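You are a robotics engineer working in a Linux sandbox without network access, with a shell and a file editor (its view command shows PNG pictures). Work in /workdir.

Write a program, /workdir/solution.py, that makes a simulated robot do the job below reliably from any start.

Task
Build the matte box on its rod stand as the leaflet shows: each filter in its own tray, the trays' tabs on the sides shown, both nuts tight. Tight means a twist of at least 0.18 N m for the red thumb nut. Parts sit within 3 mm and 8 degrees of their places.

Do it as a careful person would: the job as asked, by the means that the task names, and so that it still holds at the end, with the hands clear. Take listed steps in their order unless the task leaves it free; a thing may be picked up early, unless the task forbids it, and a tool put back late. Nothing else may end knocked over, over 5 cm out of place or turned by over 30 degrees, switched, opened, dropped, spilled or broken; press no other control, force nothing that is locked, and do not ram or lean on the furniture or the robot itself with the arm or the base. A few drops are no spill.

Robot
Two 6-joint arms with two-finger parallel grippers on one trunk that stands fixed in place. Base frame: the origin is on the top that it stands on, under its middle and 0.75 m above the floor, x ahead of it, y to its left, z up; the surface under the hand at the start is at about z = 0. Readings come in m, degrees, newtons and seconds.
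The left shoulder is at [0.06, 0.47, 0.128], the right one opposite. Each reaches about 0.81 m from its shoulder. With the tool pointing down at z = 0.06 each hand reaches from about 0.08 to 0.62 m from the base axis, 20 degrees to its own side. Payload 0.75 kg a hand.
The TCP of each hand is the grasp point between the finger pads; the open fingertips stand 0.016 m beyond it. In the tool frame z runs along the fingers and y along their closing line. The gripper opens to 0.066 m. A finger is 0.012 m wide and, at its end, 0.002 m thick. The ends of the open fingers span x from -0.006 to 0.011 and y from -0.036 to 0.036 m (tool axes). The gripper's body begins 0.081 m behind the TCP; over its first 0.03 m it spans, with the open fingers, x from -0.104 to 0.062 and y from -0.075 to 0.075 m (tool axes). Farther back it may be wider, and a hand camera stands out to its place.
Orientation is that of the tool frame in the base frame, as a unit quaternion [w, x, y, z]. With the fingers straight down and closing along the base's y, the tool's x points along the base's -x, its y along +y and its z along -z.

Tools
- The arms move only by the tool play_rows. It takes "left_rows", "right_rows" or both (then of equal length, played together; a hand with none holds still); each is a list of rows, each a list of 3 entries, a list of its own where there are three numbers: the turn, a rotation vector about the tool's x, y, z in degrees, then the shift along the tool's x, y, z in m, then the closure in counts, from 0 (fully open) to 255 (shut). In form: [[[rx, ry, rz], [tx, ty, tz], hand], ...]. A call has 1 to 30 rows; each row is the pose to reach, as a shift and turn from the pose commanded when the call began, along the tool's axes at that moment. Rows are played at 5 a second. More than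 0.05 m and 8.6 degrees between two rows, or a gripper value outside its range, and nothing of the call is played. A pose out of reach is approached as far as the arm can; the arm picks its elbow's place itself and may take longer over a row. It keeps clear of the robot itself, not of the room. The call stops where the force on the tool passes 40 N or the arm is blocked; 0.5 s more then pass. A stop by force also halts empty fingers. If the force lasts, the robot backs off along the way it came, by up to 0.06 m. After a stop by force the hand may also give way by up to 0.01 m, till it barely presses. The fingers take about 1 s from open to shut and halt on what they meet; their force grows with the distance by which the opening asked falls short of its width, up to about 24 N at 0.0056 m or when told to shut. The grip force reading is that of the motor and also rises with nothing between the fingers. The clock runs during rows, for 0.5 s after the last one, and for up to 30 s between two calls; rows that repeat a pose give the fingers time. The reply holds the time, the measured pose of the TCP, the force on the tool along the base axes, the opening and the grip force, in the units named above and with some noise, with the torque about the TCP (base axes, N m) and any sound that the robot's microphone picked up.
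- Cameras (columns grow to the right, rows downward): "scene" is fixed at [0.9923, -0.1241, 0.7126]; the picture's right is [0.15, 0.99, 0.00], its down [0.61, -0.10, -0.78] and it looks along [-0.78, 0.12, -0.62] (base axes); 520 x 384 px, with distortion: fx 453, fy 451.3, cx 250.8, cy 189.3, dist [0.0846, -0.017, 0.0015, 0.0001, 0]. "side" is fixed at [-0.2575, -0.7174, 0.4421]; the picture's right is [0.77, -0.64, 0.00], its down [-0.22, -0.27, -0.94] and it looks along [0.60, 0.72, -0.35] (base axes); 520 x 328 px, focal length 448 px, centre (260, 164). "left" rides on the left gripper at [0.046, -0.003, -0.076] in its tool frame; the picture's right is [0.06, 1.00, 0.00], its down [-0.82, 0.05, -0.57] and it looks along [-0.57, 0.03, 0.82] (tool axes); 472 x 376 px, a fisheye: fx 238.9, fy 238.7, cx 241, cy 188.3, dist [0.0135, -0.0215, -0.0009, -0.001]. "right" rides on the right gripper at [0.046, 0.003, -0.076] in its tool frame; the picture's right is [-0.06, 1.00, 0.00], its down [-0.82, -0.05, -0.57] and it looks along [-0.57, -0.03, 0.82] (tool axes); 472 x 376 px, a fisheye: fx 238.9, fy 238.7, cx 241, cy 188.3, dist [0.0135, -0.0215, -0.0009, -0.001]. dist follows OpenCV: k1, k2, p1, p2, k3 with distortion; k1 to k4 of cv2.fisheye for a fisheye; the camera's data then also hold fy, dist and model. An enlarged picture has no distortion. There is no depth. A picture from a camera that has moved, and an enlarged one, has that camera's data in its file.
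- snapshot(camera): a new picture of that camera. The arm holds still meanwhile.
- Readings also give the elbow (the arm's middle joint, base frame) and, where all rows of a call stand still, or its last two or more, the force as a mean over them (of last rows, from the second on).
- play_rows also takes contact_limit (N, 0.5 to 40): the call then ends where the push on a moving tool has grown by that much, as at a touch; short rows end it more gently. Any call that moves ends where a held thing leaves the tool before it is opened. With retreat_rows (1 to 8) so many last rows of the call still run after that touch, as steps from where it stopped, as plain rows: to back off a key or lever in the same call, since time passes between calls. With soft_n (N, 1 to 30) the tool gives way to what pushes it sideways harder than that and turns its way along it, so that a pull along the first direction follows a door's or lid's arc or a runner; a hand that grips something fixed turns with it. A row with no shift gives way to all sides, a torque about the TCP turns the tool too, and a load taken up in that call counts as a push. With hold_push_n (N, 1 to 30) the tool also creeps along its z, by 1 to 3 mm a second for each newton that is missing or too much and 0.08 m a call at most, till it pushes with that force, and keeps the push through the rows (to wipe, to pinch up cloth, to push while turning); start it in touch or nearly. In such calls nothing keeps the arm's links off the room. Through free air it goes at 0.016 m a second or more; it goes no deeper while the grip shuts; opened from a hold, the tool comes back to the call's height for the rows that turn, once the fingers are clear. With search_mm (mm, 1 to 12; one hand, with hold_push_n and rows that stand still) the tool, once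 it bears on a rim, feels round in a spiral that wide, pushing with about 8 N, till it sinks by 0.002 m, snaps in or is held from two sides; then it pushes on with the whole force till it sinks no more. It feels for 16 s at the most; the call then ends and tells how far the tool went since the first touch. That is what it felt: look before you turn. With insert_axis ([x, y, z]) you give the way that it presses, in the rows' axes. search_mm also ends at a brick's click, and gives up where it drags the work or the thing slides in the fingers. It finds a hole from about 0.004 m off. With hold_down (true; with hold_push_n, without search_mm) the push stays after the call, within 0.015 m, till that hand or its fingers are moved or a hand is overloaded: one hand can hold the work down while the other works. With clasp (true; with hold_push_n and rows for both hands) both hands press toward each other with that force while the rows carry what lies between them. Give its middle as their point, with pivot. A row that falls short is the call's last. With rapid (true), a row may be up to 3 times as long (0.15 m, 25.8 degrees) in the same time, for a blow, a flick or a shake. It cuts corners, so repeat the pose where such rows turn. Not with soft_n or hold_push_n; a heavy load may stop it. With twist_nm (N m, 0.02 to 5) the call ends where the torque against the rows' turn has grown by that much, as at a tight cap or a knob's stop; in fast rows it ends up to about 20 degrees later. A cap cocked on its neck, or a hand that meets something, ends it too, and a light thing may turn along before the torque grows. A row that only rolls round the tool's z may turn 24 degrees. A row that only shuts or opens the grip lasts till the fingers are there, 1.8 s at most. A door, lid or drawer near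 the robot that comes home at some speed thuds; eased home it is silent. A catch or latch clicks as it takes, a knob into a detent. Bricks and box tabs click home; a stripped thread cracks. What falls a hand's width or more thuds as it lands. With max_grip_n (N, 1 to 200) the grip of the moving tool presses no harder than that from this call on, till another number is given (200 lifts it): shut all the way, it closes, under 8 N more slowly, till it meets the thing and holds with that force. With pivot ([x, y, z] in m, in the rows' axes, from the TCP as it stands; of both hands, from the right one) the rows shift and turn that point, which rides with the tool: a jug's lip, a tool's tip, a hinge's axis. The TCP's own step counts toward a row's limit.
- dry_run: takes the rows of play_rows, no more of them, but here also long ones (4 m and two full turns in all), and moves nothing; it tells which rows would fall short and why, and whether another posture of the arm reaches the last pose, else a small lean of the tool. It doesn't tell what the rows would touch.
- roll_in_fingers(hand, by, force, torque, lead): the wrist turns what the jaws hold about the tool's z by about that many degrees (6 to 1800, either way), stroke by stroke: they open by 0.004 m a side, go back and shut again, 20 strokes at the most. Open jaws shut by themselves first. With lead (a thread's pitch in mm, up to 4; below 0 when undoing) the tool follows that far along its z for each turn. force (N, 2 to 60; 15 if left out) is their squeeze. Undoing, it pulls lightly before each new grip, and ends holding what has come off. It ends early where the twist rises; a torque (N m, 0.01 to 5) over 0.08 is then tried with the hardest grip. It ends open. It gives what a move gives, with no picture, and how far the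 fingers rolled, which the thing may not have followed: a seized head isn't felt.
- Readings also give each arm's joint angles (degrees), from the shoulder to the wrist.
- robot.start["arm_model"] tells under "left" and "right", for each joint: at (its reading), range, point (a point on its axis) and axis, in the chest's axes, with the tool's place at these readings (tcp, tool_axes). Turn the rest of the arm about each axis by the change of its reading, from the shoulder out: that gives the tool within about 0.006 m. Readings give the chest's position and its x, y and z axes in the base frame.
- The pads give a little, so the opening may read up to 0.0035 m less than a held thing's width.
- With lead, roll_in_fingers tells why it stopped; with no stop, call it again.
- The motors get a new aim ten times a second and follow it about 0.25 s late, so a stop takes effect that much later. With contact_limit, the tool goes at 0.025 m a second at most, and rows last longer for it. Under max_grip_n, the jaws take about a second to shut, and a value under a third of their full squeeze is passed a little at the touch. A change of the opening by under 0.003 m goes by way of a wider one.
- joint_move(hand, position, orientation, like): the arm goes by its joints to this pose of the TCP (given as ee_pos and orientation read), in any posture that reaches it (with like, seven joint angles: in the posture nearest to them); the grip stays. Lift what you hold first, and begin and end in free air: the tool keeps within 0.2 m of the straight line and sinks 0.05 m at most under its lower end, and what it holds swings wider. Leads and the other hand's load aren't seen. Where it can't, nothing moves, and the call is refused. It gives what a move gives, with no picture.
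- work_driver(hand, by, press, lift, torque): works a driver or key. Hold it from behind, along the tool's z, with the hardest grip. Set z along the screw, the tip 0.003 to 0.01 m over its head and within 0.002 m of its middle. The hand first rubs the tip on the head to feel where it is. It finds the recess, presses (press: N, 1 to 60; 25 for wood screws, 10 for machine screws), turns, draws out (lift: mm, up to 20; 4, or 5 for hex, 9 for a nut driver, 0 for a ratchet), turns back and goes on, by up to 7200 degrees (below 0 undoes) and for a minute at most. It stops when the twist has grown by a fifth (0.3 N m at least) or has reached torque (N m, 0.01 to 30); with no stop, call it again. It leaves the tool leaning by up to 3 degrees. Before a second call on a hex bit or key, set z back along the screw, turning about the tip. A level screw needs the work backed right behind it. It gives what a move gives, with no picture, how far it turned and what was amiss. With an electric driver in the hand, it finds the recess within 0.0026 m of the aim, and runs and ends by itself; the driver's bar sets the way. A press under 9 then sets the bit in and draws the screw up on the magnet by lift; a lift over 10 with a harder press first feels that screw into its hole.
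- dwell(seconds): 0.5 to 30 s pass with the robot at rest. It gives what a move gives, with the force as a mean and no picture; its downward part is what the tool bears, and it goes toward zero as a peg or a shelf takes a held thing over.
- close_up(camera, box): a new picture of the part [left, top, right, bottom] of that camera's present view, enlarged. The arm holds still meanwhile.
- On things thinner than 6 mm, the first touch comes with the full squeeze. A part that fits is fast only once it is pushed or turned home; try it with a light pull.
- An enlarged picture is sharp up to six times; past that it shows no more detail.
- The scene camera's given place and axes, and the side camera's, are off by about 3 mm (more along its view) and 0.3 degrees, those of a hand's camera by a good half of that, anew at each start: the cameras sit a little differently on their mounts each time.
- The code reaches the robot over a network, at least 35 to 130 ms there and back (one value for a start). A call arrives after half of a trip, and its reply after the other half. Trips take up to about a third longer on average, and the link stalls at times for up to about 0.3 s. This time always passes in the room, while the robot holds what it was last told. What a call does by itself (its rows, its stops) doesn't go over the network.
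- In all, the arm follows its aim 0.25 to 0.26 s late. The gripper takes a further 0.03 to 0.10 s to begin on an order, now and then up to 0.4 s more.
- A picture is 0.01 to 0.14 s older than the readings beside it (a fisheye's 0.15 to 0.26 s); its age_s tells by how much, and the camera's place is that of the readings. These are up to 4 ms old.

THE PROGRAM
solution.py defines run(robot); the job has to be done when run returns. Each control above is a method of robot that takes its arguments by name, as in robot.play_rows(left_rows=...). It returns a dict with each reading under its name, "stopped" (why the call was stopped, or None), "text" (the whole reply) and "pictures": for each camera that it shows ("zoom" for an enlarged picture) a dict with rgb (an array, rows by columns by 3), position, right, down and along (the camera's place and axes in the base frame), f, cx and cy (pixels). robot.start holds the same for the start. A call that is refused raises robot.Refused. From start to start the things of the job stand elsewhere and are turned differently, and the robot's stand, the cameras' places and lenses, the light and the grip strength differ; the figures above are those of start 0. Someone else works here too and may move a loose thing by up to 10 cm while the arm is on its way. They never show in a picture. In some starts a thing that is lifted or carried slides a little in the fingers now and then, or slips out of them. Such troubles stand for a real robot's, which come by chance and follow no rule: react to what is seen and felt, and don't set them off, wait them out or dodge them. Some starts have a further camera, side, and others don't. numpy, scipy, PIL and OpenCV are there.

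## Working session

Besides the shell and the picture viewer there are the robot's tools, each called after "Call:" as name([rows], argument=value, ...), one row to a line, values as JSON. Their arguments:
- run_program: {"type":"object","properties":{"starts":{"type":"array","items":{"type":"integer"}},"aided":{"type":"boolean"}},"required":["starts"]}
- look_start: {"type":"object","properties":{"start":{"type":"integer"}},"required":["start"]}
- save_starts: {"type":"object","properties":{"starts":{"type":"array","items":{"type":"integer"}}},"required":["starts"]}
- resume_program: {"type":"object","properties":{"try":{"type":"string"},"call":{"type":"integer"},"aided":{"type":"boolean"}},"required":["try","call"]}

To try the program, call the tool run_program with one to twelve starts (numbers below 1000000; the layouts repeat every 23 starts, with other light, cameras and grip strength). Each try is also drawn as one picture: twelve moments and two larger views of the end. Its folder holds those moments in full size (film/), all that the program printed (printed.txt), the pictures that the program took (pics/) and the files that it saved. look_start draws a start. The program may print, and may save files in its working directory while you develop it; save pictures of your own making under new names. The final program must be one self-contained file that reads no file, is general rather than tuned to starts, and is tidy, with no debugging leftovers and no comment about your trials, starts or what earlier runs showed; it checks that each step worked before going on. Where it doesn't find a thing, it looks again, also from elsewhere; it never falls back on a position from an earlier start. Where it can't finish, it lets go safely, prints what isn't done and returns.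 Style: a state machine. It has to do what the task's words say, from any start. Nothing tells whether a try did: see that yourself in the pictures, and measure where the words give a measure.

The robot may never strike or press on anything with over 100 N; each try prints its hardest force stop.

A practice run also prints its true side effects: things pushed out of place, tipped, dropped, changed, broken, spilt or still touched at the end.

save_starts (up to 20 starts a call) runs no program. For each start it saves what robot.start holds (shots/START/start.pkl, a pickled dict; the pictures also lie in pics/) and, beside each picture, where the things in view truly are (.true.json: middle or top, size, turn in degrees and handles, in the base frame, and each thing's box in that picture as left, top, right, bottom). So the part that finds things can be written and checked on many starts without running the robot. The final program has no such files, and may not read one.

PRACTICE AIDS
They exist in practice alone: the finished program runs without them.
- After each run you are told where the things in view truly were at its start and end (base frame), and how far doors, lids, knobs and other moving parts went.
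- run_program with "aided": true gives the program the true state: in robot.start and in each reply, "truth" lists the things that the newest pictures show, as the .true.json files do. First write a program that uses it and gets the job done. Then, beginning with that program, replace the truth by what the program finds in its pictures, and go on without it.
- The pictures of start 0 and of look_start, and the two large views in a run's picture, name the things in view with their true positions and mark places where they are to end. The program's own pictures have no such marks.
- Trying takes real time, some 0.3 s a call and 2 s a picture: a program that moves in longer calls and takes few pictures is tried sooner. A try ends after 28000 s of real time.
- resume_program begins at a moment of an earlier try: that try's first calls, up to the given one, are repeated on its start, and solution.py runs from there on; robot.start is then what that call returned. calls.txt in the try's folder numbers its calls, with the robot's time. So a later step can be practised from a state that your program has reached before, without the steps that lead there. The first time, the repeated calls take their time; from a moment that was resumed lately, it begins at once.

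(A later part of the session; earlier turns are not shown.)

```bash
cd /workdir; cat src/e_kin.py src/f_arm.py
```

```text
# ---------------------------------------------------------------- the arms' geometry

def rot_y(a):
    return np.array([[np.cos(a), 0, np.sin(a)], [0, 1, 0], [-np.sin(a), 0, np.cos(a)]])


def rot_z(a):
    return np.array([[np.cos(a), -np.sin(a), 0], [np.sin(a), np.cos(a), 0], [0, 0, 1]])


class Kinematics:
    """Six joints (radians): waist, shoulder, elbow, forearm roll, wrist pitch, wrist roll."""

    MOVING = [0, 1, 3, 4, 5, 6]

    def __init__(self, model, chest):
        points = np.array(model["point"]) + chest
        self.shoulder, elbow, wrist = points[1], points[3], points[5]
        self.upper = np.linalg.norm(elbow - self.shoulder)
        self.fore = np.linalg.norm(wrist - elbow)
        self.hand = np.linalg.norm(np.array(model["tcp"]) + chest - wrist)
        side = np.sign(model["axis"][0][2])
        self.signs = np.array([side, 1, 1, side, 1, side])
        self.limits = np.sort(np.array(model["range"])[self.MOVING] * self.signs[:, None], axis=1) * DEG
        at = self.from_reading(model["at"])
        out = (elbow - self.shoulder) @ rot_z(at[0])
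        self.crank = np.arctan2(out[0], out[2]) - at[1]

    def from_reading(self, angles):
        return np.array(angles, float)[self.MOVING] * self.signs * DEG

    def frames(self, q):
        """The elbow, the wrist, the joints' axes and the tool's pose."""
        waist = rot_z(q[0])
        forearm = waist @ rot_y(q[1] + q[2])
        rolled = forearm @ rot_z(q[3])
        R = rolled @ rot_y(q[4]) @ rot_z(q[5])
        elbow = self.shoulder + self.upper * (waist @ rot_y(q[1] + self.crank))[:, 2]
        wrist = elbow + self.fore * forearm[:, 2]
        axes = np.array([UP, waist[:, 1], waist[:, 1], forearm[:, 2], rolled[:, 1], R[:, 2]])
        return elbow, wrist, axes, pose(R, wrist + self.hand * R[:, 2])

    def forward(self, q):
        return self.frames(q)[3]

    def jacobian(self, q):
        """The tool's shift and turn (base axes) for a turn of each joint."""
        elbow, wrist, axes, T = self.frames(q)
        centres = np.array([self.shoulder, self.shoulder, elbow, wrist, wrist, wrist])
        return np.vstack([np.cross(axes, T[:3, 3] - centres).T, axes.T])

    def inverse(self, T, near=None):
        """The joints for a pose, whatever their limits, or None where the arm is too short."""
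        x, y, z = T[:3, 3] - self.hand * T[:3, 2] - self.shoulder
        reach2 = x * x + y * y + z * z
        bend = (reach2 - self.upper ** 2 - self.fore ** 2) / (2 * self.upper * self.fore)
        if abs(bend) > 1:
            return None
        bend = np.arccos(bend)
        upper = np.arctan2(np.hypot(x, y), z) - np.arctan2(self.fore * np.sin(bend), self.upper + self.fore * np.cos(bend))
        waist = np.arctan2(y, x)
        W = (rot_z(waist) @ rot_y(upper + bend)).T @ T[:3, :3]
        q = np.array([waist, upper - self.crank, bend + self.crank, np.arctan2(W[1, 2], W[0, 2]),
                      np.arccos(np.clip(W[2, 2], -1, 1)), np.arctan2(W[2, 1], -W[2, 0])])
        if near is not None:
            q = near + wrap((q - near) / DEG) * DEG
        return q

    def ease(self, q):
        """How far (degrees) a posture is from the joints' limits, the stretched arm and the straight wrist."""
        if q is None:
            return -90.0
        room = np.r_[q - self.limits[:, 0], self.limits[:, 1] - q, (q[2] - self.crank - 14 * DEG) / 2, q[4] - 15 * DEG]
        return room.min() / DEG


# ---------------------------------------------------------------- the arms: where they truly are, and moving them

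OPEN = 0.066
FRICTION = np.array([0.22, 0.56, 0.48, 0.25, 0.15, 0.17]) * DEG
JOINT_SPREAD = np.array([2.5, 1.0, 1.5, 4.0, 3.0, 3.0]) * DEG
UNITS = np.r_[[MM] * 3, [DEG] * 3]


def pose_error(A, B):
    """The shift and the turn, along the axes of their common frame, that take pose A to pose B."""
    return np.r_[B[:3, 3] - A[:3, 3], matrix_rotvec(B[:3, :3] @ A[:3, :3].T)]


def displaced(T, error):
    return pose(rotvec_matrix(error[3:]) @ T[:3, :3], T[:3, 3] + error[:3])


def read_pose(reply, name):
    w, x, y, z = reply[name + "_orientation"]
    return pose(Rotation.from_quat([x, y, z, w]).as_matrix(), reply[name + "_ee_pos"])


class Arm:
    """One arm. Postures are joint angles as read; poses are true ones, in the board's frame."""

    def __init__(self, name, start):
        self.name = name
        self.kin = Kinematics(start["arm_model"][name], np.array(start["chest position"]))
        self.base, self.offsets = np.eye(4), np.zeros(6)
        self.doubt = np.diag(np.r_[[0.0] * 6, JOINT_SPREAD ** 2])
        self.fixes, self.last_fix = [], None
        self.aim, self.bias, self.count, self.adrift = None, np.zeros(6), 0, True
        self.lens = start["pictures"][name]
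        self.q = None
        self.update(start)
        self.home = self.q
        self.given_mount = inv(self.kin.forward(self.q)) @ camera_pose(self.lens)
        self.mount = Link(self.given_mount)

    def update(self, reply):
        self.width, self.squeeze = reply[self.name + "_width"], reply[self.name + "_grip_force"]
        self.read(self.kin.from_reading(reply[self.name + "_joint angles"]), read_pose(reply, self.name), 0.04)

    def read(self, q, T, trust):
        """Takes the posture that agrees best with the angles and the pose as read."""
        scale = np.r_[[0.12] * 3, [0.07] * 3] * UNITS
        J, error = self.kin.jacobian(q) / scale[:, None], pose_error(self.kin.forward(q), T) / scale
        self.now = q + np.linalg.solve(J.T @ J + np.eye(6) / (trust * DEG) ** 2, J.T @ error)
        if self.q is None or np.abs(pose_error(self.kin.forward(self.q), T) / scale).max() > 3.3:
            self.renew()

    def renew(self):
        """Begins a new estimate of the tool's pose from the readings."""
        self.q = self.now
        T, J = self.pose_at(self.q), self.sensitivity(self.q)
        kept = self.nearness(T) ** 2
        variance = np.diag(J @ self.doubt @ J.T) / UNITS ** 2 + np.r_[[2.0] * 3, [0.4] * 3] ** 2
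        spread = np.sqrt((1 - kept) * variance + kept * (self.last_fix[2] ** 2 if kept else 0))
        self.spread = spread[:3].max() + 0.6, spread[3:].max() + 0.15
        self.tool = Link(T, self.spread)

    @property
    def T(self):
        return self.pose_at(self.now)

    @property
    def chain(self):
        return [self.tool]

    def model(self, q):
        return self.base @ self.kin.forward(q + self.offsets)

    def sensitivity(self, q):
        """How the tool's pose changes with the base's pose and with the joints' offsets."""
        J = np.hstack([np.eye(6), np.kron(np.eye(2), self.base[:3, :3]) @ self.kin.jacobian(q + self.offsets)])
        J[:3, 3:6] = np.cross(np.eye(3), self.model(q)[:3, 3] - self.base[:3, 3]).T
        return J

    def nearness(self, T):
        """How much of what the last picture showed of the model's error holds at this pose."""
        if self.last_fix is None:
            return 0.0
        distance, angle = gap(self.last_fix[1], T)
        return np.exp(-0.5 * ((distance / 0.12) ** 2 + (angle / 30) ** 2))

    def local_error(self, T):
        if self.last_fix is None:
            return np.zeros(6)
        q, seen, _ = self.last_fix
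        return self.nearness(T) * pose_error(self.model(q), seen)

    def pose_at(self, q):
        T = self.model(q)
        return displaced(T, self.local_error(T))

    def posture_for(self, T, exact=True):
        """The posture that brings the tool to a pose, or None."""
        q = self.kin.inverse(inv(self.base) @ (displaced(T, -self.local_error(T)) if exact else T))
        return None if q is None else wrap((q - self.offsets) / DEG) * DEG

    def parts(self, q, width):
        """The arm's solids and their poses in a posture."""
        elbow, wrist, axes, T = self.kin.frames(q + self.offsets)
        T = self.base @ T
        solids = [(FINGERS[s], T @ shift(0, s * width / 2, 0)) for s in SIDES] + [(HAND, T)]
        for shape, a, b in ((FOREARM, elbow, wrist), (UPPER_ARM, self.kin.shoulder, elbow)):
            along = unit(b - a)
            solids.append((shape, self.base @ pose(np.c_[np.cross(axes[1], along), axes[1], along], a)))
        return solids

    def sag(self, q):
        """By how much the joints hang below their aims."""
        elbow, wrist, axes, T = self.kin.frames(q)
        out = np.cross(axes[1], UP)
        hand = T[:3, 3] - 0.1 * T[:3, 2]
        return np.array([0, SAG[0] * ((elbow - self.kin.shoulder) @ out) + SAG[1] * ((hand - self.kin.shoulder) @ out),
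                         SAG[2] * ((hand - elbow) @ out), 0, 0, 0]) * DEG


SAG = (1.0, 2.0, 1.8)


def calibrate(arms):
    """Fits the robot's place on the board and the joints' offsets to all poses that pictures have shown."""
    for scale in (300, 60, 20, 20):
        base = arms[0].base
        H = np.diag(np.r_[np.array([300, 300, 1.5, 0.15, 0.15, 60]) * UNITS, JOINT_SPREAD, JOINT_SPREAD] ** -2.0)
        level = pose_error(base, shift(*base[:2, 3], TABLE) @ turn("z", heading(base)))
        g = H @ np.r_[level, -arms[0].offsets, -arms[1].offsets]
        for k, arm in enumerate(arms):
            columns = np.r_[0:6, 6 * k + 6:6 * k + 12]
            J = np.hstack([np.zeros((3, 6)), arm.kin.jacobian(arm.home + arm.offsets)[:3]])
            error = (arm.kin.forward(arm.home) - arm.kin.forward(arm.home + arm.offsets))[:3, 3]
            terms = [(J, error, np.eye(3) / (7 * MM) ** 2)]
            terms += [(arm.sensitivity(q), pose_error(arm.model(q), T), weight) for q, T, weight in arm.fixes]
            for J, error, weight in terms:
                weight = weight / (1 + error @ weight @ error / scale)
                H[np.ix_(columns, columns)] += J.T @ weight @ J
                g[columns] += J.T @ weight @ error
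        covariance = np.linalg.inv(H)
        step = covariance @ g
        for k, arm in enumerate(arms):
            columns = np.r_[0:6, 6 * k + 6:6 * k + 12]
            arm.base, arm.offsets = displaced(base, step[:6]), arm.offsets + step[columns[6:]]
            arm.doubt = covariance[np.ix_(columns, columns)]


TABLE = -11 * MM


class Driver:
    """Plays joint paths as rows, with the joints' sag and friction made up for."""

    def __init__(self, robot):
        self.robot = robot
        self.arms = self.left, self.right = Arm("left", robot.start), Arm("right", robot.start)
        self.reply = robot.start

    def call(self, tool, **arguments):
        reply = getattr(self.robot, tool)(**arguments)
        if "left_width" in reply:
            self.reply = reply
            for arm in self.arms:
                arm.update(reply)
        return reply

    def anchor(self, arm):
        """Makes the commanded pose a known one. The hand has to be in free air."""
        arm.aim = np.clip(arm.now - arm.sag(arm.now), *arm.kin.limits.T)
        T = arm.kin.forward(arm.aim)
        x, y, z, w = Rotation.from_matrix(T[:3, :3]).as_quat()
        self.call("joint_move", hand=arm.name, position=T[:3, 3].tolist(), orientation=[w, x, y, z])
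        arm.bias = np.zeros(6)
        arm.adrift = False

    def play(self, arm, aims, counts=None, **options):
        """Sends these aims; tells whether all were played."""
        counts = [arm.count] * len(aims) if counts is None else counts
        poses, closures, last = [], [], arm.aim
        for aim, count in zip(aims, counts):
            distance, angle = gap(arm.kin.forward(last), arm.kin.forward(aim))
            n = 1 + int(max(distance / 0.042, angle / 7.5))
            poses += [last + (aim - last) * k / n for k in range(1, n + 1)]
            closures += [int(count)] * n
            last = aim
        for first in range(0, len(poses), 30):
            back = inv(arm.kin.forward(arm.aim))
            twists = [to_twist(back @ arm.kin.forward(q)) for q in poses[first:first + 30]]
            rows = [[(v[3:] / DEG).tolist(), v[:3].tolist(), c] for v, c in zip(twists, closures[first:first + 30])]
            reply = self.call("play_rows", **{arm.name + "_rows": rows}, **options)
            arm.aim, arm.count = poses[first + len(rows) - 1], rows[-1][2]
            if reply["stopped"]:
                arm.aim, arm.adrift = arm.now - arm.sag(arm.now), True
                return False
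        return True

    def follow(self, arm, path, exact=False, rest=True, **options):
        """Moves along a list of postures. With rest, the joints are left without strain at its end."""
        lead, at, aims = np.zeros(6), arm.now.copy(), []
        for q in path:
            moves = np.abs(q - at) > 0.03 * DEG
            lead = np.where(moves, np.sign(q - at) * FRICTION, lead)
            at = np.where(moves, q, at)
            aims.append(q - arm.sag(q) + arm.bias + lead)
        aims += [aims[-1]] * 2 + [aims[-1] - lead] * rest
        aims = np.clip(aims, *arm.kin.limits.T)
        if exact:
            options["soft_n"] = 30
        return self.play(arm, list(aims), **options)

    def run_up(self, arm, T, way, back):
        """A path that ends in a straight line to a pose, with each joint turning the given way."""
        line = [arm.posture_for(shift(*(back * k / 3)) @ T) for k in (3, 2, 1, 0)]
        if any(q is None for q in line):
            return None
        return [line[0] - way * 0.5 * DEG] * 2 + line[:1] + line

    def correct(self, arm, error):
        """Shifts all later aims by what makes up for this error of the tool's pose."""
        J = arm.sensitivity(arm.now)[:, 6:] / UNITS[:, None]
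        arm.bias += np.linalg.solve(J.T @ J + np.eye(6) / (4 * DEG) ** 2, J.T @ (error / UNITS))
        arm.bias = np.clip(arm.bias, -1.5 * DEG, 1.5 * DEG)

    def grip(self, arm, width, **options):
        count = int(round(255 * (1 - np.clip(width / OPEN, 0, 1))))
        if count != arm.count:
            if arm.aim is None:
                self.anchor(arm)
            self.play(arm, [arm.aim] * 3, [count] * 3, **options)
```

```bash
cd /workdir; cat src/g_world.py
```

```text
# ---------------------------------------------------------------- the world: things, free ways and looks

DOWN = np.diag([-1.0, 1.0, -1.0])
UNKNOWN = Shape([box(-340, 160, -450, 450, -400, 140)])


class Thing:
    """A shape that lies on the board or rides on a hand. A firm one is known well enough to steer by."""

    def __init__(self, name, shape, T=None, firm=False):
        self.name, self.shape, self.firm = name, shape, firm
        self.link, self.holder = None if T is None else Link(T), None

    @property
    def chain(self):
        return ([self.holder.tool] if self.holder else []) + [self.link]

    @property
    def T(self):
        return self.holder.T @ self.link.T if self.holder else self.link.T

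    @property
    def middle(self):
        return apply(self.T, self.shape.middle)

    def put(self, T, holder=None):
        self.link, self.holder = Link(inv(holder.T) @ T if holder else T), holder


def on_board(x, y, degrees=-90):
    return shift(x * MM, y * MM, 0) @ turn("z", degrees)


def ground(points, rim=0.0):
    """The height of the board or the table under these points."""
    return np.where((np.abs(points[..., :2]) < BOARD.high[:2] + rim).all(-1), 0.0, TABLE)


class Obstacles:
    def __init__(self, solids):
        self.shapes = [shape for shape, _ in solids]
        self.backs = [inv(T) for _, T in solids]
        self.middles = np.array([apply(T, shape.middle) for shape, T in solids])
        self.radii = np.array([shape.radius for shape in self.shapes])

    def clearance(self, solids, enough=0.03):
        for shape, T in solids:
            enough = min(enough, apply(T, shape.points)[:, 2].min() - TABLE)
            middle = apply(T, shape.middle)
            for k in np.flatnonzero(np.linalg.norm(self.middles - middle, axis=1) - self.radii < shape.radius + enough):
                other, inside = self.shapes[k], apply(self.backs[k], middle)
                if np.linalg.norm(inside - np.clip(inside, other.low, other.high)) < shape.radius + enough:
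                    enough = clearance(shape, other, self.backs[k] @ T, enough)
        return enough


class World(Driver):
    """Knows where things are, keeps the arms clear of them, and looks at them."""

    def __init__(self, robot):
        super().__init__(robot)
        self.board = Thing("board", BOARD, np.eye(4), True)
        self.stand = Thing("rod stand", STAND, on_board(-110, -5), True)
        self.leaflet = Thing("leaflet", LEAFLET, np.eye(4), True)
        self.blue = Thing("blue tray", TRAY, on_board(-160, 150), True)
        self.yellow = Thing("yellow tray", TRAY, on_board(-160, 208, 90), True)
        self.orange = Thing("orange filter", FILTER, on_board(-160, 262), True)
        self.grey = Thing("grey filter", FILTER, on_board(-160, 312), True)
        self.housing, self.hood, self.flag = Thing("housing", HOUSING), Thing("hood", HOOD), Thing("flag", FLAG)
        self.nuts = [Thing("first nut", NUT), Thing("second nut", NUT)]
        self.racks = {thing: Thing("rack", TRAY_RACK if thing.shape is TRAY else FILTER_RACK, thing.T, True)
                      for thing in (self.blue, self.yellow, self.orange, self.grey)}
        self.everything = [self.board, self.stand, self.leaflet, self.blue, self.yellow, self.orange, self.grey,
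                           self.housing, self.hood, self.flag, *self.nuts, *self.racks.values(),
                           Thing("flag holder", FLAG_HOLDER, on_board(10, -235.2), True),
                           Thing("flag rest", FLAG_REST, on_board(10, -295.4), True)]

    @property
    def things(self):
        return [thing for thing in self.everything if thing.link is not None]

    @property
    def trunk(self):
        return [(ARM_BASE, arm.base @ shift(*arm.kin.shoulder)) for arm in self.arms] + [(POLE, self.left.base)]

    def other(self, arm):
        return self.right if arm is self.left else self.left

    def held(self, arm):
        return next((thing for thing in self.everything if thing.holder is arm), None)

    # ---- free ways

    def obstacles(self, arm, without=(), alone=False, more=()):
        other = self.other(arm)
        solids = [(t.shape, t.T) for t in self.things if t.holder is not arm and t not in without and not (alone and t.holder)]
        solids += self.trunk
        if self.housing.link is None or self.hood.link is None:
            solids.append((UNKNOWN, np.eye(4)))
        return Obstacles(solids + list(more) + ([] if alone else other.parts(other.now, other.width)))

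    def moving(self, arm, q, width=None, load=True):
        """What moves with the hand, but for the upper arm."""
        solids = arm.parts(q, arm.width if width is None else width)[:4]
        return solids + [(t.shape, solids[2][1] @ t.link.T) for t in self.things if load and t.holder is arm]

    def between(self, arm, a, b, step=(0.012, 5)):
        distance, angle = gap(arm.model(a), arm.model(b))
        n = 1 + int(max(distance / step[0], angle / step[1], np.abs(b - a).max() / DEG / step[1]))
        return [a + (b - a) * k / n for k in range(1, n + 1)]

    def route(self, arm, goal, margin=0.025):
        """The corners of a free way from the present posture to another, or None."""
        obstacles, ends = self.obstacles(arm), [arm.now, goal]
        places = np.array([arm.model(q)[:3, 3] for q in ends])
        room = np.array([obstacles.clearance(self.moving(arm, q)) for q in ends]) - 3 * MM

        def free(q):
            need = min(margin, (room + 0.25 * np.linalg.norm(places - arm.model(q)[:3, 3], axis=1)).min())
            return arm.kin.ease(q) > -3 and obstacles.clearance(self.moving(arm, q), need + MM) >= need

        nodes, known, random = list(ends), {}, np.random.default_rng(1)
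        for attempt in range(5):
            while True:
                costs = np.linalg.norm((np.array(nodes)[:, None] - np.array(nodes)) * (1, 1, 1, 0.5, 0.5, 0.2), axis=2) + 0.05
                for (i, j), is_free in known.items():
                    costs[i, j] = costs[j, i] = costs[i, j] if is_free else 0
                before = dijkstra(costs, indices=0, return_predecessors=True)[1]
                if before[1] < 0:
                    break
                way = [1]
                while way[0]:
                    way.insert(0, before[way[0]])
                for i, j in zip(way, way[1:]):
                    if (i, j) not in known:
                        known[i, j] = known[j, i] = all(free(q) for q in random.permutation(self.between(arm, nodes[i], nodes[j])))
                    if not known[i, j]:
                        break
                else:
                    return [nodes[k] for k in way[1:]]
            for _ in range(14):
                q = ends[0] + (ends[1] - ends[0]) * random.choice([0, 0, 1, 1, random.random()])
                T = arm.model(q)
                inward = unit((apply(arm.base, arm.kin.shoulder) - T[:3, 3]) * (1, 1, 0))
                way = UP * random.uniform(0.03, 0.2) + inward * random.uniform(0, 0.1) + random.normal(0, 0.02 * attempt, 3)
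                q = arm.posture_for(shift(*way) @ T, exact=False)
                if q is not None and free(q):
                    nodes.append(q)
        return None

    def travel(self, arm, goal, pace=1.0):
        """Goes to a posture by a free way; tells whether it got there."""
        corners = self.route(arm, goal)
        if corners is None:
            return False
        if arm.aim is None or arm.adrift:
            self.anchor(arm)
        arm.bias = np.zeros(6)
        path = [q for a, b in zip([arm.now] + corners, corners) for q in self.between(arm, a, b, (0.035 * pace, 7 * pace))]
        done = self.follow(arm, path)
        return bool(done and gap(arm.T, arm.pose_at(goal))[0] < 0.02)

    def slide(self, arm, T, step=0.01, **options):
        """Moves the tool along a straight line."""
        here = arm.T
        distance, angle = gap(here, T)
        n = 1 + int(max(distance / step, angle / 4))
        path = [arm.posture_for(blend(here, T, k / n)) for k in range(1, n + 1)]
        return all(q is not None for q in path) and self.follow(arm, path, exact=True, **options)

    def park(self, arm):
        """Folds the arm back over its own base."""
        side = np.sign(arm.kin.shoulder[1])
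        postures = [np.array([side * waist, -35, 100, 0, 100, 0]) * DEG for waist in (10, 45, 80)]
        if min(np.abs(q - arm.now).max() for q in postures) < 5 * DEG:
            return True
        obstacles = self.obstacles(arm)
        return any(obstacles.clearance(self.moving(arm, q)) > 0.02 and self.travel(arm, q) for q in postures)

    def visit(self, arm, goal):
        """Travels; the other arm makes way if need be."""
        other = self.other(arm)
        if goal is None:
            return False
        crowded = Obstacles(other.parts(other.now, other.width)).clearance(self.moving(arm, goal)[2:4], 0.03) < 0.025
        if self.held(other) is None and (crowded or self.route(arm, goal) is None):
            self.park(other)
        return self.travel(arm, goal)

    # ---- looks

    def view_posture(self, arm, point, wishes, seen=None, margin=0.025, avoid=()):
        """The first posture from which the camera sees a point. A wish is (heading, dip, distance, roll)."""
        obstacles, other = self.obstacles(arm, more=avoid), self.other(arm)
        solids = [(t.shape, t.T) for t in self.things if t is not self.board] + other.parts(other.now, other.width)
        best = (0.3, None)
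        for azimuth, dip, distance, roll in wishes:
            sight = turn("z", azimuth) @ turn("y", dip)
            R = (sight @ turn("x", roll) @ turn("y", -70))[:3, :3] @ DOWN
            eye = point - distance * sight[:3, 0]
            q = arm.posture_for(pose(R, eye - R @ arm.mount.T[:3, 3]), exact=False)
            if arm.kin.ease(q) < 4:
                continue
            shown = np.ones(1 if seen is None else len(seen), bool)
            for shape, T in solids if seen is not None else ():
                shown &= ~shape.blocks(apply(inv(T), seen), apply(inv(T), eye))
            if shown.mean() > best[0] and obstacles.clearance(self.moving(arm, q)) >= margin:
                best = (shown.mean(), q)
                if shown.mean() > 0.8:
                    break
        return best[1]

    def bodies(self, fitted):
        bodies = [Body(t.shape, t.chain, t.firm or t in fitted) for t in self.things]
        for arm in self.arms:
            bodies += [Body(shape, [arm.tool, Link(inv(arm.model(arm.q)) @ T)], False) for shape, T in arm.parts(arm.q, arm.width)]
        bodies += [Body(shape, [Link(T)], False) for shape, T in self.trunk]
        return bodies

    def picture(self, arm, data, fitted=()):
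        arm.read(arm.now, camera_pose(data) @ inv(arm.given_mount), 1.0)
        picture = Picture(data, [arm.tool, arm.mount], self.bodies(fitted))
        picture.arm, picture.tool = arm, arm.tool
        return picture

    def snapshot(self, arm, fitted=()):
        return self.picture(arm, self.call("snapshot", camera=arm.name)["pictures"][arm.name], fitted)

    def close_up(self, arm, points, fitted=()):
        """An enlarged picture of the region of these points, or None if they lie outside the view."""
        view = Picture(arm.lens, [Link(arm.tool.T), arm.mount])
        uv = view.pixels(points)
        uv = uv[view.inside(uv, 0)]
        if not len(uv):
            return None
        half = np.clip(np.ptp(uv, axis=0).max() / 2 + 6, 38, view.size.min() / 2 - 2)
        u, v = np.clip((uv.min(0) + uv.max(0)) / 2, half + 1, view.size - half - 1)
        reply = self.call("close_up", camera=arm.name, box=[int(u - half), int(v - half), int(u + half), int(v + half)])
        return self.picture(arm, reply["pictures"]["zoom"], fitted)

    def learn(self, fit):
        """Keeps what a fit tells of the hands' true poses."""
        for arm in self.arms:
            if arm.tool in fit.columns:
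                spread = fit.spread(arm.tool)
                arm.last_fix = (arm.q, arm.tool.T, spread)
                if spread[:3].max() < 2.5 and spread[3:].max() < 0.5:
                    k, axes = fit.columns[arm.tool], np.kron(np.eye(2), arm.tool.T[:3, :3])
                    covariance = axes @ fit.covariance[k:k + 6, k:k + 6] @ axes.T + np.diag(np.r_[[1.2] * 3, [0.25] * 3] * UNITS) ** 2
                    apart = [fix for fix in arm.fixes if np.abs(fix[0] - arm.q).max() > 4 * DEG]
                    arm.fixes = apart[-30:] + [(arm.q, arm.tool.T, np.linalg.inv(covariance))]
        calibrate(self.arms)

    def orient(self, arm):
        """Takes a picture and finds the hand's true pose from the firm things in it."""
        picture, tool, rough = self.snapshot(arm), arm.tool, arm.spread[1] > 0.9
        fit = None if rough else Fit([picture], (4, 2.5, 1.5, 1), 7)
        if rough or fit.merit() < 0.55:
            starts = [tool.T] * (not rough)
            for degrees, tolerance in ((8, 6), (3, 3)) if rough else ((2, 3),):
                tool.T = tool.expected
                aim_camera(picture, tool, degrees, np.arange(-(degrees // 3), degrees // 3 + 1) * 3, tolerance)
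                starts.append(tool.T)
            fit = best_fit([picture], tool, starts, (6, 4, 2.5, 1.5, 1), 7, shakes=(12, 6) if rough else ())
        picture.sure, picture.quality = fit.merit() > 0.42, (round(float(fit.merit()), 2), fit.support()[1])
        if picture.sure:
            self.learn(fit)
        else:
            tool.T = tool.expected
        return picture

    def fit_mount(self, arm):
        """Finds how the camera sits on the hand from the fingers in its picture."""
        arm.mount.trust(((1.4, 1.4, 2.5), 0.2))
        picture = Picture(arm.lens, [arm.mount], [Body(FINGERS[s], [Link(shift(0, s * arm.width / 2, 0))]) for s in SIDES])
        marks, maps = marks_of([picture], 3), picture.orientation_maps(4)
        points = np.vstack([apply(inv(arm.mount.T) @ m.body.T, m.points[m.outline]) for m in marks])
        bins = direction_bins(np.vstack([m.project()[1][m.outline] for m in marks]))
        shifts = np.array(list(product(range(-5, 6), range(-5, 6), (-4, 0, 4)))) * MM
        u, v = np.round(picture.lens(points - shifts[:, None])).astype(int).transpose(2, 0, 1)
        arm.mount.T = arm.mount.T @ shift(*shifts[maps[bins, v, u].sum(1).argmax()])
        Fit([picture], (3, 2, 1, 1), 3)
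        arm.mount.trust(None)

    def find_board(self):
        """The likely places of the robot in the board's frame, from the fixed cameras; the best first."""
        place, cameras = Link(np.eye(4)), [name for name in ("scene", "side") if name in self.robot.start["pictures"]]
        bodies = [Body(t.shape, [place, t.link], t.firm) for t in self.things]
        for arm in self.arms:
            bodies += [Body(shape, [Link(inv(arm.base) @ T)], False) for shape, T in arm.parts(arm.now, arm.width)]
        shots = [self.call("snapshot", camera=name)["pictures"][name] for name in cameras]
        pictures = [Picture(data, [Link(camera_pose(data))], bodies) for data in shots]
        poses = [shift(x, y, -TABLE) @ turn("z", a) for x in (0.33, 0.48) for y in (-0.15, 0, 0.15) for a in range(-16, 17, 4)]
        guesses = []
        for T in distinct(search(pictures, place, poses, 0.16, 0.005, 4), 0.03, 5, 3):
            place.T = T
            place.trust(((20, 20, 1), (0.1, 0.1, 3)))
            guesses.append((Fit(pictures, (4, 2.5, 1.5)).support(width=1.8)[0], inv(place.T)))
        return [T for _, T in sorted(guesses, key=lambda guess: -guess[0])]

    def rebase(self, base):
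        for arm in self.arms:
            arm.base, arm.offsets, arm.fixes, arm.last_fix = base, np.zeros(6), [], None
            arm.doubt = np.diag(np.r_[np.array([8, 8, 1, 0.1, 0.1, 0.5]) * UNITS, JOINT_SPREAD] ** 2)
            arm.renew()
```

```bash
cd /workdir; cat src/gg_find.py src/h_plan.py
```

```text
# ---------------------------------------------------------------- finding the loose things

BENCH = (-0.33, 0.15, -0.43, 0.43)
POSTURES = {HOUSING: [np.eye(4)], HOOD: [np.eye(4)], FLAG: [turn("y", a) for a in (0, 24, 35)],
            TRAY: [turn("y", 90), turn("y", -90)], FILTER: [turn("y", 90)]}


def lying(shape, R, x, y):
    """The pose of a shape that is turned so and touches the ground with its middle over this place."""
    T = shift(x, y) @ R @ shift(*-shape.middle)
    points = apply(T, shape.samples)
    return shift(0, 0, (ground(points) - points[:, 2]).max()) @ T


def on_level(picture, uv, height):
    """Where the rays through these pixels meet a level plane."""
    rays, eye = picture.rays(uv), picture.T[:3, 3]
    return eye + rays * ((eye[2] - height) / np.maximum(-rays[:, 2:], 0.05))


def mask_known(picture):
    """Leaves free those pixels that show neither a known thing nor the far room."""
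    width, height = picture.size
    uv = np.stack(np.meshgrid(np.arange(1.5, width, 4), np.arange(1.5, height, 4)), -1)
    points = on_level(picture, uv, MM)
    free = picture.inside(uv.reshape(-1, 2), 1) & (np.linalg.norm(points - picture.T[:3, 3], axis=1) < 0.75)
    free[free] = ~picture.hidden(points[free])
    picture.free = np.kron(free.reshape(uv.shape[:2]), np.ones((4, 4), bool))[:height, :width]


def strange_edges(picture):
    """Points just over the board at which the picture shows an edge that nothing known explains."""
    edges = cv2.Canny(picture.image.astype(np.uint8), 45, 90) > 0
    v, u = np.nonzero(edges & (cv2.erode(picture.free.astype(np.uint8), np.ones((7, 7), np.uint8), borderValue=0) > 0))
    uv = np.c_[np.r_[0, u], np.r_[0, v]]
    rim = np.abs((np.abs(on_level(picture, uv, -4 * MM)[:, :2]) - BOARD.high[:2]).max(1)) < 0.012
    return on_level(picture, uv, 0.035)[~rim]


class Finder(World):
    def cells(self, x0, x1, y0, y1, step=0.03):
        """Places just over the ground at which a loose thing could lie."""
        cells = np.array(list(product(np.arange(x0, x1, step), np.arange(y0, y1, step), [0.015])))
        solids = [(t.shape, t.T) for t in self.things if t is not self.board] + self.trunk
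        return cells[np.min([shape.distance(apply(inv(T), cells)) for shape, T in solids], 0) > 5 * MM]

    def outlooks(self, arm, cells, reach):
        """Postures high over the table, each with the cells that the camera sees from there."""
        obstacles, shoulder = self.obstacles(arm, alone=True), apply(arm.base, arm.kin.shoulder)
        things = [Body(t.shape, [Link(t.T)]) for t in self.things if t is not self.board and t.holder is None]
        for azimuth, out, leaning in product(range(-100, 101, 20), (0.14, 0.24, 0.34, 0.44, 0.52), (0, 25)):
            T = shift(*shoulder[:2], 0.235) @ turn("z", azimuth) @ shift(out) @ turn("y", -leaning) @ pose(DOWN)
            q = arm.posture_for(T, exact=False)
            if arm.kin.ease(q) > 4 and obstacles.clearance(self.moving(arm, q, OPEN, load=False)) >= 0.025:
                fingers = [Body(shape, [Link(P)]) for shape, P in arm.parts(q, OPEN)[:2]]
                view = Picture(arm.lens, [Link(T), arm.mount], things + fingers)
                seen = view.inside(view.pixels(cells), 25) & (np.linalg.norm(cells - view.T[:3, 3], axis=1) < reach)
                seen[seen] = ~view.hidden(cells[seen])
                yield arm, q, seen

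    def scan(self, cells, pictures, reach, most):
        """Adds pictures from new places above until most of these cells have been seen."""
        need = np.ones(len(cells), bool)
        options = [option for arm in self.arms if not self.held(arm) for option in self.outlooks(arm, cells, reach)]
        for _ in range(most):
            options = [(arm, q, seen) for arm, q, seen in options if (need & seen).mean() > 0.02
                       and all(gap(arm.model(q) @ arm.mount.T, p.T)[0] > 0.07 for p in pictures)]
            if not options or need.mean() < 0.1:
                break
            gains = [(need & seen).sum() * (1 - 0.08 * np.abs(q - arm.now).max()) for arm, q, seen in options]
            arm, q, seen = options.pop(int(np.argmax(gains)))
            self.grip(arm, OPEN)
            if self.visit(arm, q):
                picture = self.orient(arm)
                picture.chain = [Link(arm.tool.T, (1.5, 0.3) if picture.sure else arm.spread), arm.mount]
                pictures.append(picture)
                note("scan", picture)
                need[seen] &= picture.hidden(cells[seen])

    def busy_tiles(self, pictures, region):
        """The middles of the tiles of a region that show strange edges, those with the most first."""
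        x0, x1, y0, y1 = region
        tiles = np.array(list(product(np.arange(x0 + 0.045, x1, 0.09), np.arange(y0 + 0.045, y1, 0.09))))
        lengths = np.zeros(len(tiles))
        for picture in pictures:
            mask_known(picture)
            points = strange_edges(picture)
            pitch = np.linalg.norm(points - picture.T[:3, 3], axis=1) / picture.focal[0]
            nearness = np.exp(-(np.linalg.norm(tiles[:, None] - points[:, :2], axis=2) / 0.08) ** 4)
            lengths = np.maximum(lengths, nearness @ pitch)
        return [tiles[k] for k in np.argsort(-lengths) if lengths[k] > 0.09]

    def recognise(self, shape, pictures, places, postures):
        """The pose at which a shape fits the pictures best, and how well."""
        link, found = Link(np.eye(4)), []
        others = {p: [Body(b.shape, b.chain, False) for b in p.bodies] for p in pictures}

        def views(point):
            def shown(p):
                u, v = np.clip(p.pixels(around(point, 0.04)) + 0.5, 0, p.size - 1).astype(int).T
                return p.free[v, u].mean() / np.linalg.norm(p.T[:3, 3] - point)
            return [p for p in sorted(pictures, key=shown)[-3:] if shown(p) > 0.5]

        for x, y in places:
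            near = views(np.array([x, y, shape.middle[2]]))
            for p in near:
                p.bodies = [Body(shape, [link])]
            poses = [lying(shape, turn("z", a) @ R, x, y) for R in postures for a in range(0, 360, 12)]
            found += search(near, link, poses, 0.1, 0.005, 6)[:12]
        best = (0.0, None)
        for T in distinct(sorted(found, key=lambda item: -item[0]), 0.02, 20, 5):
            middle = apply(T, shape.middle)
            near = views(middle)
            for p in near:
                p.bodies = others[p] + [Body(shape, [link])]
            link.T = T = lying(shape, pose(T[:3, :3]), *middle[:2])
            link.trust(((15, 15, 8), 8))
            over_edge = np.ptp(ground(apply(T, shape.points), -0.01)) > 0
            tips = [turn(axis, a) for axis in "xy" for a in (-8, 8)] * bool(over_edge)
            starts = [T] + [lying(shape, tip @ pose(T[:3, :3]), *middle[:2]) for tip in tips]
            fit = best_fit(near, link, starts, (7, 4, 2.5, 1.5), 6, shape, enough=0.7)
            note("candidate", link.T, fit.merit(shape), fit.support(shape))
            best = max(best, (fit.merit(shape) * min(1.0, fit.support(shape)[1] / 50), link.T), key=lambda item: item[0])
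        for p in pictures:
            p.bodies = others[p]
        return best

    def red_places(self, pictures):
        """Where something red of a nut's size lies; the surest first."""
        sightings = []
        for picture in pictures:
            r, g, b = picture.image.transpose(2, 0, 1)
            red = picture.free & (r - g > 0.27 * r + 8) & (g - b < 0.4 * (r - g))
            _, _, stats, centres = cv2.connectedComponentsWithStats(red.astype(np.uint8))
            for area, centre in zip(stats[1:, cv2.CC_STAT_AREA], centres[1:]):
                point = on_level(picture, centre, 8 * MM + ground(on_level(picture, centre, 8 * MM)))[0]
                distance = np.linalg.norm(point - picture.T[:3, 3])
                size = area * (distance / picture.focal[0]) ** 2 / (np.pi * 0.013 ** 2)
                if 0.2 < size < 2:
                    sightings.append((min(size, 1) / distance, point))
        places = []
        for _, point in sorted(sightings, key=lambda item: -item[0]):
            if all(np.linalg.norm(point - other) > 0.024 for other in places):
                places.append(point)
        return places

    def find(self, things, region):
        """Looks over a region, and again from other places, till these things are found; tells whether all are."""
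        pictures, cells = [], self.cells(*region)
        for attempt in range(3):
            self.scan(cells, pictures, 0.38 if attempt else 0.47, 3 if attempt else 7)
            for thing in things:
                tiles = self.busy_tiles(pictures, region)
                if thing.link is not None:
                    continue
                if thing.shape is NUT:
                    places = [p for p in self.red_places(pictures) if all(
                        np.linalg.norm(p - nut.middle) > 0.024 for nut in self.nuts if nut.link is not None)]
                    merit, T = (1.0, shift(*places[0][:2], ground(places[0]))) if places else (0.0, None)
                else:
                    merit, T = self.recognise(thing.shape, pictures, tiles[:10 + 4 * attempt], POSTURES[thing.shape])
                note("found", thing, merit, T)
                if merit > 0.6:
                    thing.put(T)
                    for picture in pictures:
                        picture.bodies.append(Body(thing.shape, thing.chain, False))
            if all(thing.link is not None for thing in things):
                return True
            tiles, cells = self.busy_tiles(pictures, region)[:5], self.cells(*region)
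            if tiles and not attempt and any(t.link is None and t.shape is not NUT for t in things):
                cells = cells[np.linalg.norm(cells[:, None, :2] - tiles, axis=2).min(1) < 0.08]
        return False


# ---------------------------------------------------------------- grips, and choosing among them

PINCH = np.array([4.2, 0.0, 13.0]) * MM
BACK_OFF = 0.04
RISE = 0.035


class Grip:
    """A way to hold a thing (mm, degrees). Leaning above zero puts the camera under the wrist."""

    def __init__(self, point, closing, leaning, thickness, opening, cost=0.0):
        y = unit(closing)
        z = turn(y, -leaning)[:3, :3] @ -UP
        R = np.c_[np.cross(y, z), y, z]
        self.T = pose(R, np.array(point) * MM - R @ PINCH)
        self.thickness, self.opening, self.leaning, self.cost = thickness * MM, opening * MM, leaning, cost
        self.release = self.thickness + 9 * MM

    def solids(self, T, back=0.0):
        T = T @ self.T @ shift(0, 0, -back)
        return [(FINGERS[s], T @ shift(0, s * self.opening / 2, 0)) for s in SIDES] + [(HAND, T)]


def both_ways(point, axis, leanings, thickness, opening, cost=0.0, best=0):
    return [Grip(point, s * np.eye(3)["xy".index(axis)], a, thickness, opening, cost + 0.08 * abs(a - best))
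            for s in SIDES for a in leanings]


def nut_grips(leaning):
    return [Grip((0, 0, 9), turn("z", a)[:3, 0], leaning, 26, opening, 0.08 * abs(leaning - 20) + (opening < 40))
            for a in range(0, 360, 15) for opening in (46, 35)]


LEANINGS = (0, 12, -12, 24, -24, 36, -36, 48, -48)
GRIPS = {
    HOUSING: both_ways((11, 0, 98), "x", LEANINGS, 4.7, 34),
    TRAY: both_ways((0, 64.5, 117), "y", LEANINGS + (58, -58), 27, 46, best=-30),
    FILTER: both_ways((0, 0, 92), "x", LEANINGS, 4, 24),
    HOOD: both_ways((1.9, 0, 112), "x", LEANINGS, 19, 42) + both_ways((1.9, 0, 112), "y", LEANINGS, 44, 64, 2),
    FLAG: both_ways((-37, 0, 31), "y", LEANINGS, 40, 60) + both_ways((-37, 0, 32), "x", LEANINGS, 16, 32, 2),
}
NUT_GRIPS = [nut_grips(leaning) for leaning in (15, -15, 25, -25, 35, -35, 45, -45, 55, 0)]
CORNER_GRIPS = [Grip((0, s * 36, 88), (u, 0, 0), s * u * a, 4, 24, 0.02 * a)
                for s in SIDES for u in SIDES for a in (45, 60, 75, 88)]


class Stop:
    """A pose at which an arm takes a thing up or lets it go, and how far it rises straight from there."""

    def __init__(self, world, arm, thing, T, rise=RISE, letting_go=False):
        self.arm, self.T, self.top, self.letting_go = arm, T, shift(0, 0, rise) @ T, letting_go
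        self.obstacles, self.eases, self.rooms = world.obstacles(arm, [thing], alone=True), {}, {}

    def postures(self, grip):
        poses = [self.T @ grip.T, self.T @ grip.T @ shift(0, 0, -BACK_OFF), self.top @ grip.T]
        return [self.arm.posture_for(T, exact=False) for T in poses]

    def ease(self, grip):
        if grip not in self.eases:
            postures = self.postures(grip)
            ease = min(self.arm.kin.ease(q) for q in postures)
            self.eases[grip] = ease if ease < 0 or np.ptp(postures, axis=0).max() < 60 * DEG else -90.0
        return self.eases[grip]

    def room(self, grip):
        if grip not in self.rooms:
            width = grip.release if self.letting_go else grip.opening
            parts = [self.arm.parts(q, width) for q in self.postures(grip)]
            self.rooms[grip] = min(min(self.obstacles.clearance(solids[:2], 0.006), self.obstacles.clearance(solids[2:4], 0.012) - 0.004)
                                   for solids in parts)
        return self.rooms[grip]


def best_grip(grips, stops, beat=-np.inf):
    """The merit of the grip that suits all these stops best, and that grip; None if none has more merit than asked."""
    hopes = []
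    for grip in grips:
        ease = 15.0
        for stop in stops:
            ease = min(ease, stop.ease(grip)) if ease > 2 else ease
        if ease > 2:
            hopes.append((ease - grip.cost, grip))
    best = None
    for hope, grip in sorted(hopes, key=lambda item: -item[0]):
        if hope <= beat:
            break
        room = 0.008
        for stop in stops:
            room = min(room, stop.room(grip)) if room > 0.5 * MM else room
        merit = hope - 1.5 * max(0.0, 4 - room / MM)
        if room > 0.5 * MM and merit > beat:
            best, beat = grip, merit
    return beat, best


class Leg:
    """One carry: the arm, its grip, and the pose to which the thing goes."""

    def __init__(self, merit=-np.inf, arm=None, grip=None, goal=None, kind=None, then=None):
        self.merit, self.arm, self.grip, self.goal, self.kind, self.then = merit, arm, grip, goal, kind, then


def best_of(legs):
    return max(legs, key=lambda leg: leg.merit, default=Leg())


class Seat:
    """Where a part belongs on its host: the pose there (mm), the height at which it meets its guides, the points of
    it that meet them first, the play there, and the height at which it is let go."""

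    def __init__(self, thing, host, place, entry, mates, play, drop=0, degrees=0):
        self.thing, self.host, self.local = thing, host, shift(*np.array(place) * MM) @ turn("z", degrees)
        self.entry, self.mates, self.play, self.drop = entry * MM, np.array(mates) * MM, np.array(play) * MM, drop * MM

    @property
    def T(self):
        return self.host.T @ self.local

    def above(self, height):
        return self.T @ shift(0, 0, height)

    def offset(self, height=0.0):
        """How far the mating points are from where they should be at this height, along the part's axes."""
        return apply(inv(self.above(height)) @ self.thing.T, self.mates) - self.mates

    @property
    def engaged(self):
        """Whether the part is in its guides."""
        offset = self.offset()
        return np.abs(offset[:, :2]).max() < 4 * MM and offset[:, 2].min() < self.entry


class Planner(Finder):
    def carry(self, thing, start, end, kind):
        """The best leg between two stops. A nut may arrive turned any way."""
        if thing.shape is not NUT:
            merit, grip = best_grip(GRIPS[thing.shape], [start, end])
            return Leg(merit, start.arm, grip, end.T, kind)
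        best = Leg()
        for grips in NUT_GRIPS:
            merit, first = best_grip(grips, [start], best.merit)
            other, second = best_grip(grips, [end], best.merit) if first else (0, None)
            if second:
                best = Leg(min(merit, other), start.arm, first, end.T @ second.T @ inv(first.T), kind)
        return best

    def rests(self, thing):
        """Free places between the two arms at which a thing may be put down."""
        obstacles = self.obstacles(self.left, [thing, self.board], alone=True)
        shoulders = np.array([T[:2, 3] for _, T in self.trunk[:2]])
        places = sorted(product(np.arange(-0.238, 0.03, 0.02), np.arange(-0.22, 0.23, 0.02)),
                        key=lambda place: np.linalg.norm(shoulders - place, axis=1).max())
        poses = [self.stand.T @ shift(0.024, 0, 0.04) @ turn("z", a) for a in (90, -90) if thing is self.housing]
        for degrees in (0,) if thing.shape is NUT else range(0, 360, 45):
            chosen = []
            for place in places:
                T = shift(*place) @ turn("z", degrees)
                if (len(chosen) < (8 if thing.shape is NUT else 3) and all(gap(T, other)[0] > 0.07 for other in chosen)
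                        and (ground(apply(T, thing.shape.points), -0.005) == 0).all()
                        and obstacles.clearance([(thing.shape, shift(0, 0, 0.01) @ T)], 0.02) > (0.019 if thing.shape is NUT else 0.011)):
                    chosen.append(T)
            poses += chosen
        return poses

    def by_way_of_rest(self, thing, starts, ends):
        best = Leg()
        for T in self.rests(thing):
            takes = [Stop(self, arm, thing, T) for arm in self.arms]
            second = best_of(self.carry(thing, take, end, "fit") for take, end in zip(takes, ends))
            if second.merit > best.merit:
                first = best_of(self.carry(thing, start, take, "rest") for start, take in zip(starts, takes))
                first.merit = min(first.merit, second.merit + 1)
                best = best_of([best, first])
        return best

    def meeting(self, thing, giver, grip, taker, other):
        """The best pose in the air at which one hand can take a thing from the other, and its merit."""
        best = (-np.inf, None)
        for x, y, z, degrees in product((-0.2, -0.12), (0.0, 0.07, 0.14), (0.17,), range(0, 360, 30)):
            T = shift(x, y, z) @ turn("z", degrees)
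            postures = [(arm, arm.posture_for(T @ g.T @ shift(0, 0, -back), exact=False))
                        for arm, g in ((giver, grip), (taker, other)) for back in (0, BACK_OFF)]
            ease = min(arm.kin.ease(q) for arm, q in postures)
            if ease > max(best[0], 2):
                solids = [arm.parts(q, 0.03)[:4] for arm, q in postures[::2]]
                if (self.obstacles(giver, [thing], alone=True).clearance(solids[0] + solids[1]) > 0.02
                        and Obstacles(solids[0]).clearance(solids[1][3:]) > 0.025):
                    best = (ease, T)
        return best

    def by_way_of_hands(self, thing, start, end):
        """A leg that ends in the other hand. A filter may arrive either way round."""
        best = Leg()
        for degrees in (0, 180):
            goal = Stop(self, end.arm, thing, end.T @ turn("z", degrees), end.top[2, 3] - end.T[2, 3], True)
            for grip, other in product(CORNER_GRIPS, GRIPS[FILTER]):
                merit = min(best_grip([grip], [start])[0], best_grip([other], [goal])[0] + 2)
                if merit > best.merit and all(Obstacles(grip.solids(shift(0, 0, 1), a)).clearance(other.solids(shift(0, 0, 1), b)) > 0.01
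                                              for a, b in ((0, 0), (0, BACK_OFF), (BACK_OFF, 0))):
                    ease, T = self.meeting(thing, start.arm, grip, end.arm, other)
                    best = best_of([best, Leg(min(merit, ease), start.arm, grip, T, "pass", Leg(0, end.arm, other, goal.T, "fit"))])
        return best

    def plan(self, seat):
        """The next leg on a part's way to its seat."""
        thing = seat.thing
        rise = seat.entry + 0.015 - seat.offset()[:, 2].min() if seat.engaged else RISE
        starts = [Stop(self, arm, thing, thing.T, rise) for arm in self.arms]
        ends = [Stop(self, arm, thing, seat.above(seat.drop), seat.entry + 0.022 - seat.drop, True) for arm in self.arms]
        best = best_of(self.carry(thing, start, end, "fit") for start, end in zip(starts, ends))
        if best.merit < 5:
            if thing.shape is FILTER:
                detour = best_of(self.by_way_of_hands(thing, start, end) for start, end in zip(starts, ends[::-1]))
            else:
                detour = self.by_way_of_rest(thing, starts, ends) if thing.shape in (HOUSING, HOOD, NUT) else Leg()
            best = detour if detour.merit > best.merit + 4 else best
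        best.rise = rise
        return best


def seats_of(kit):
    """The steps of the leaflet, in its order."""
    def ends(x, y):
        return [(x, -y, 0), (x, y, 0)]

    return [Seat(kit.housing, kit.stand, (-18, 0, 40), 20.5, ends(-32, 28), (0.7, 0.7)),
            *(Seat(nut, kit.stand, (-50, y, 46), 14.5, [(0, 0, 0)], (1.5, 1.5), 7) for nut, y in zip(kit.nuts, (28, -28))),
            Seat(kit.blue, kit.housing, (19, 0, 6), 100, ends(0, 56), (0.7, 1.0)),
            Seat(kit.grey, kit.blue, (0, 0, 5.4), 100.6, ends(0, 50), (0.7, 1.0), 9),
            Seat(kit.yellow, kit.housing, (32.9, 0, 6), 100, ends(0, 56), (0.7, 1.0), degrees=180),
            Seat(kit.orange, kit.yellow, (0, 0, 5.4), 100.6, ends(0, 50), (0.7, 1.0), 9),
            Seat(kit.hood, kit.housing, (73.95, 0, 6), 100, ends(-30.15, 56), (0.8, 1.0)),
            Seat(kit.flag, kit.hood, (38.9, 0, 105), 17, ends(-37, 16), (0.5, 0.6))]
```

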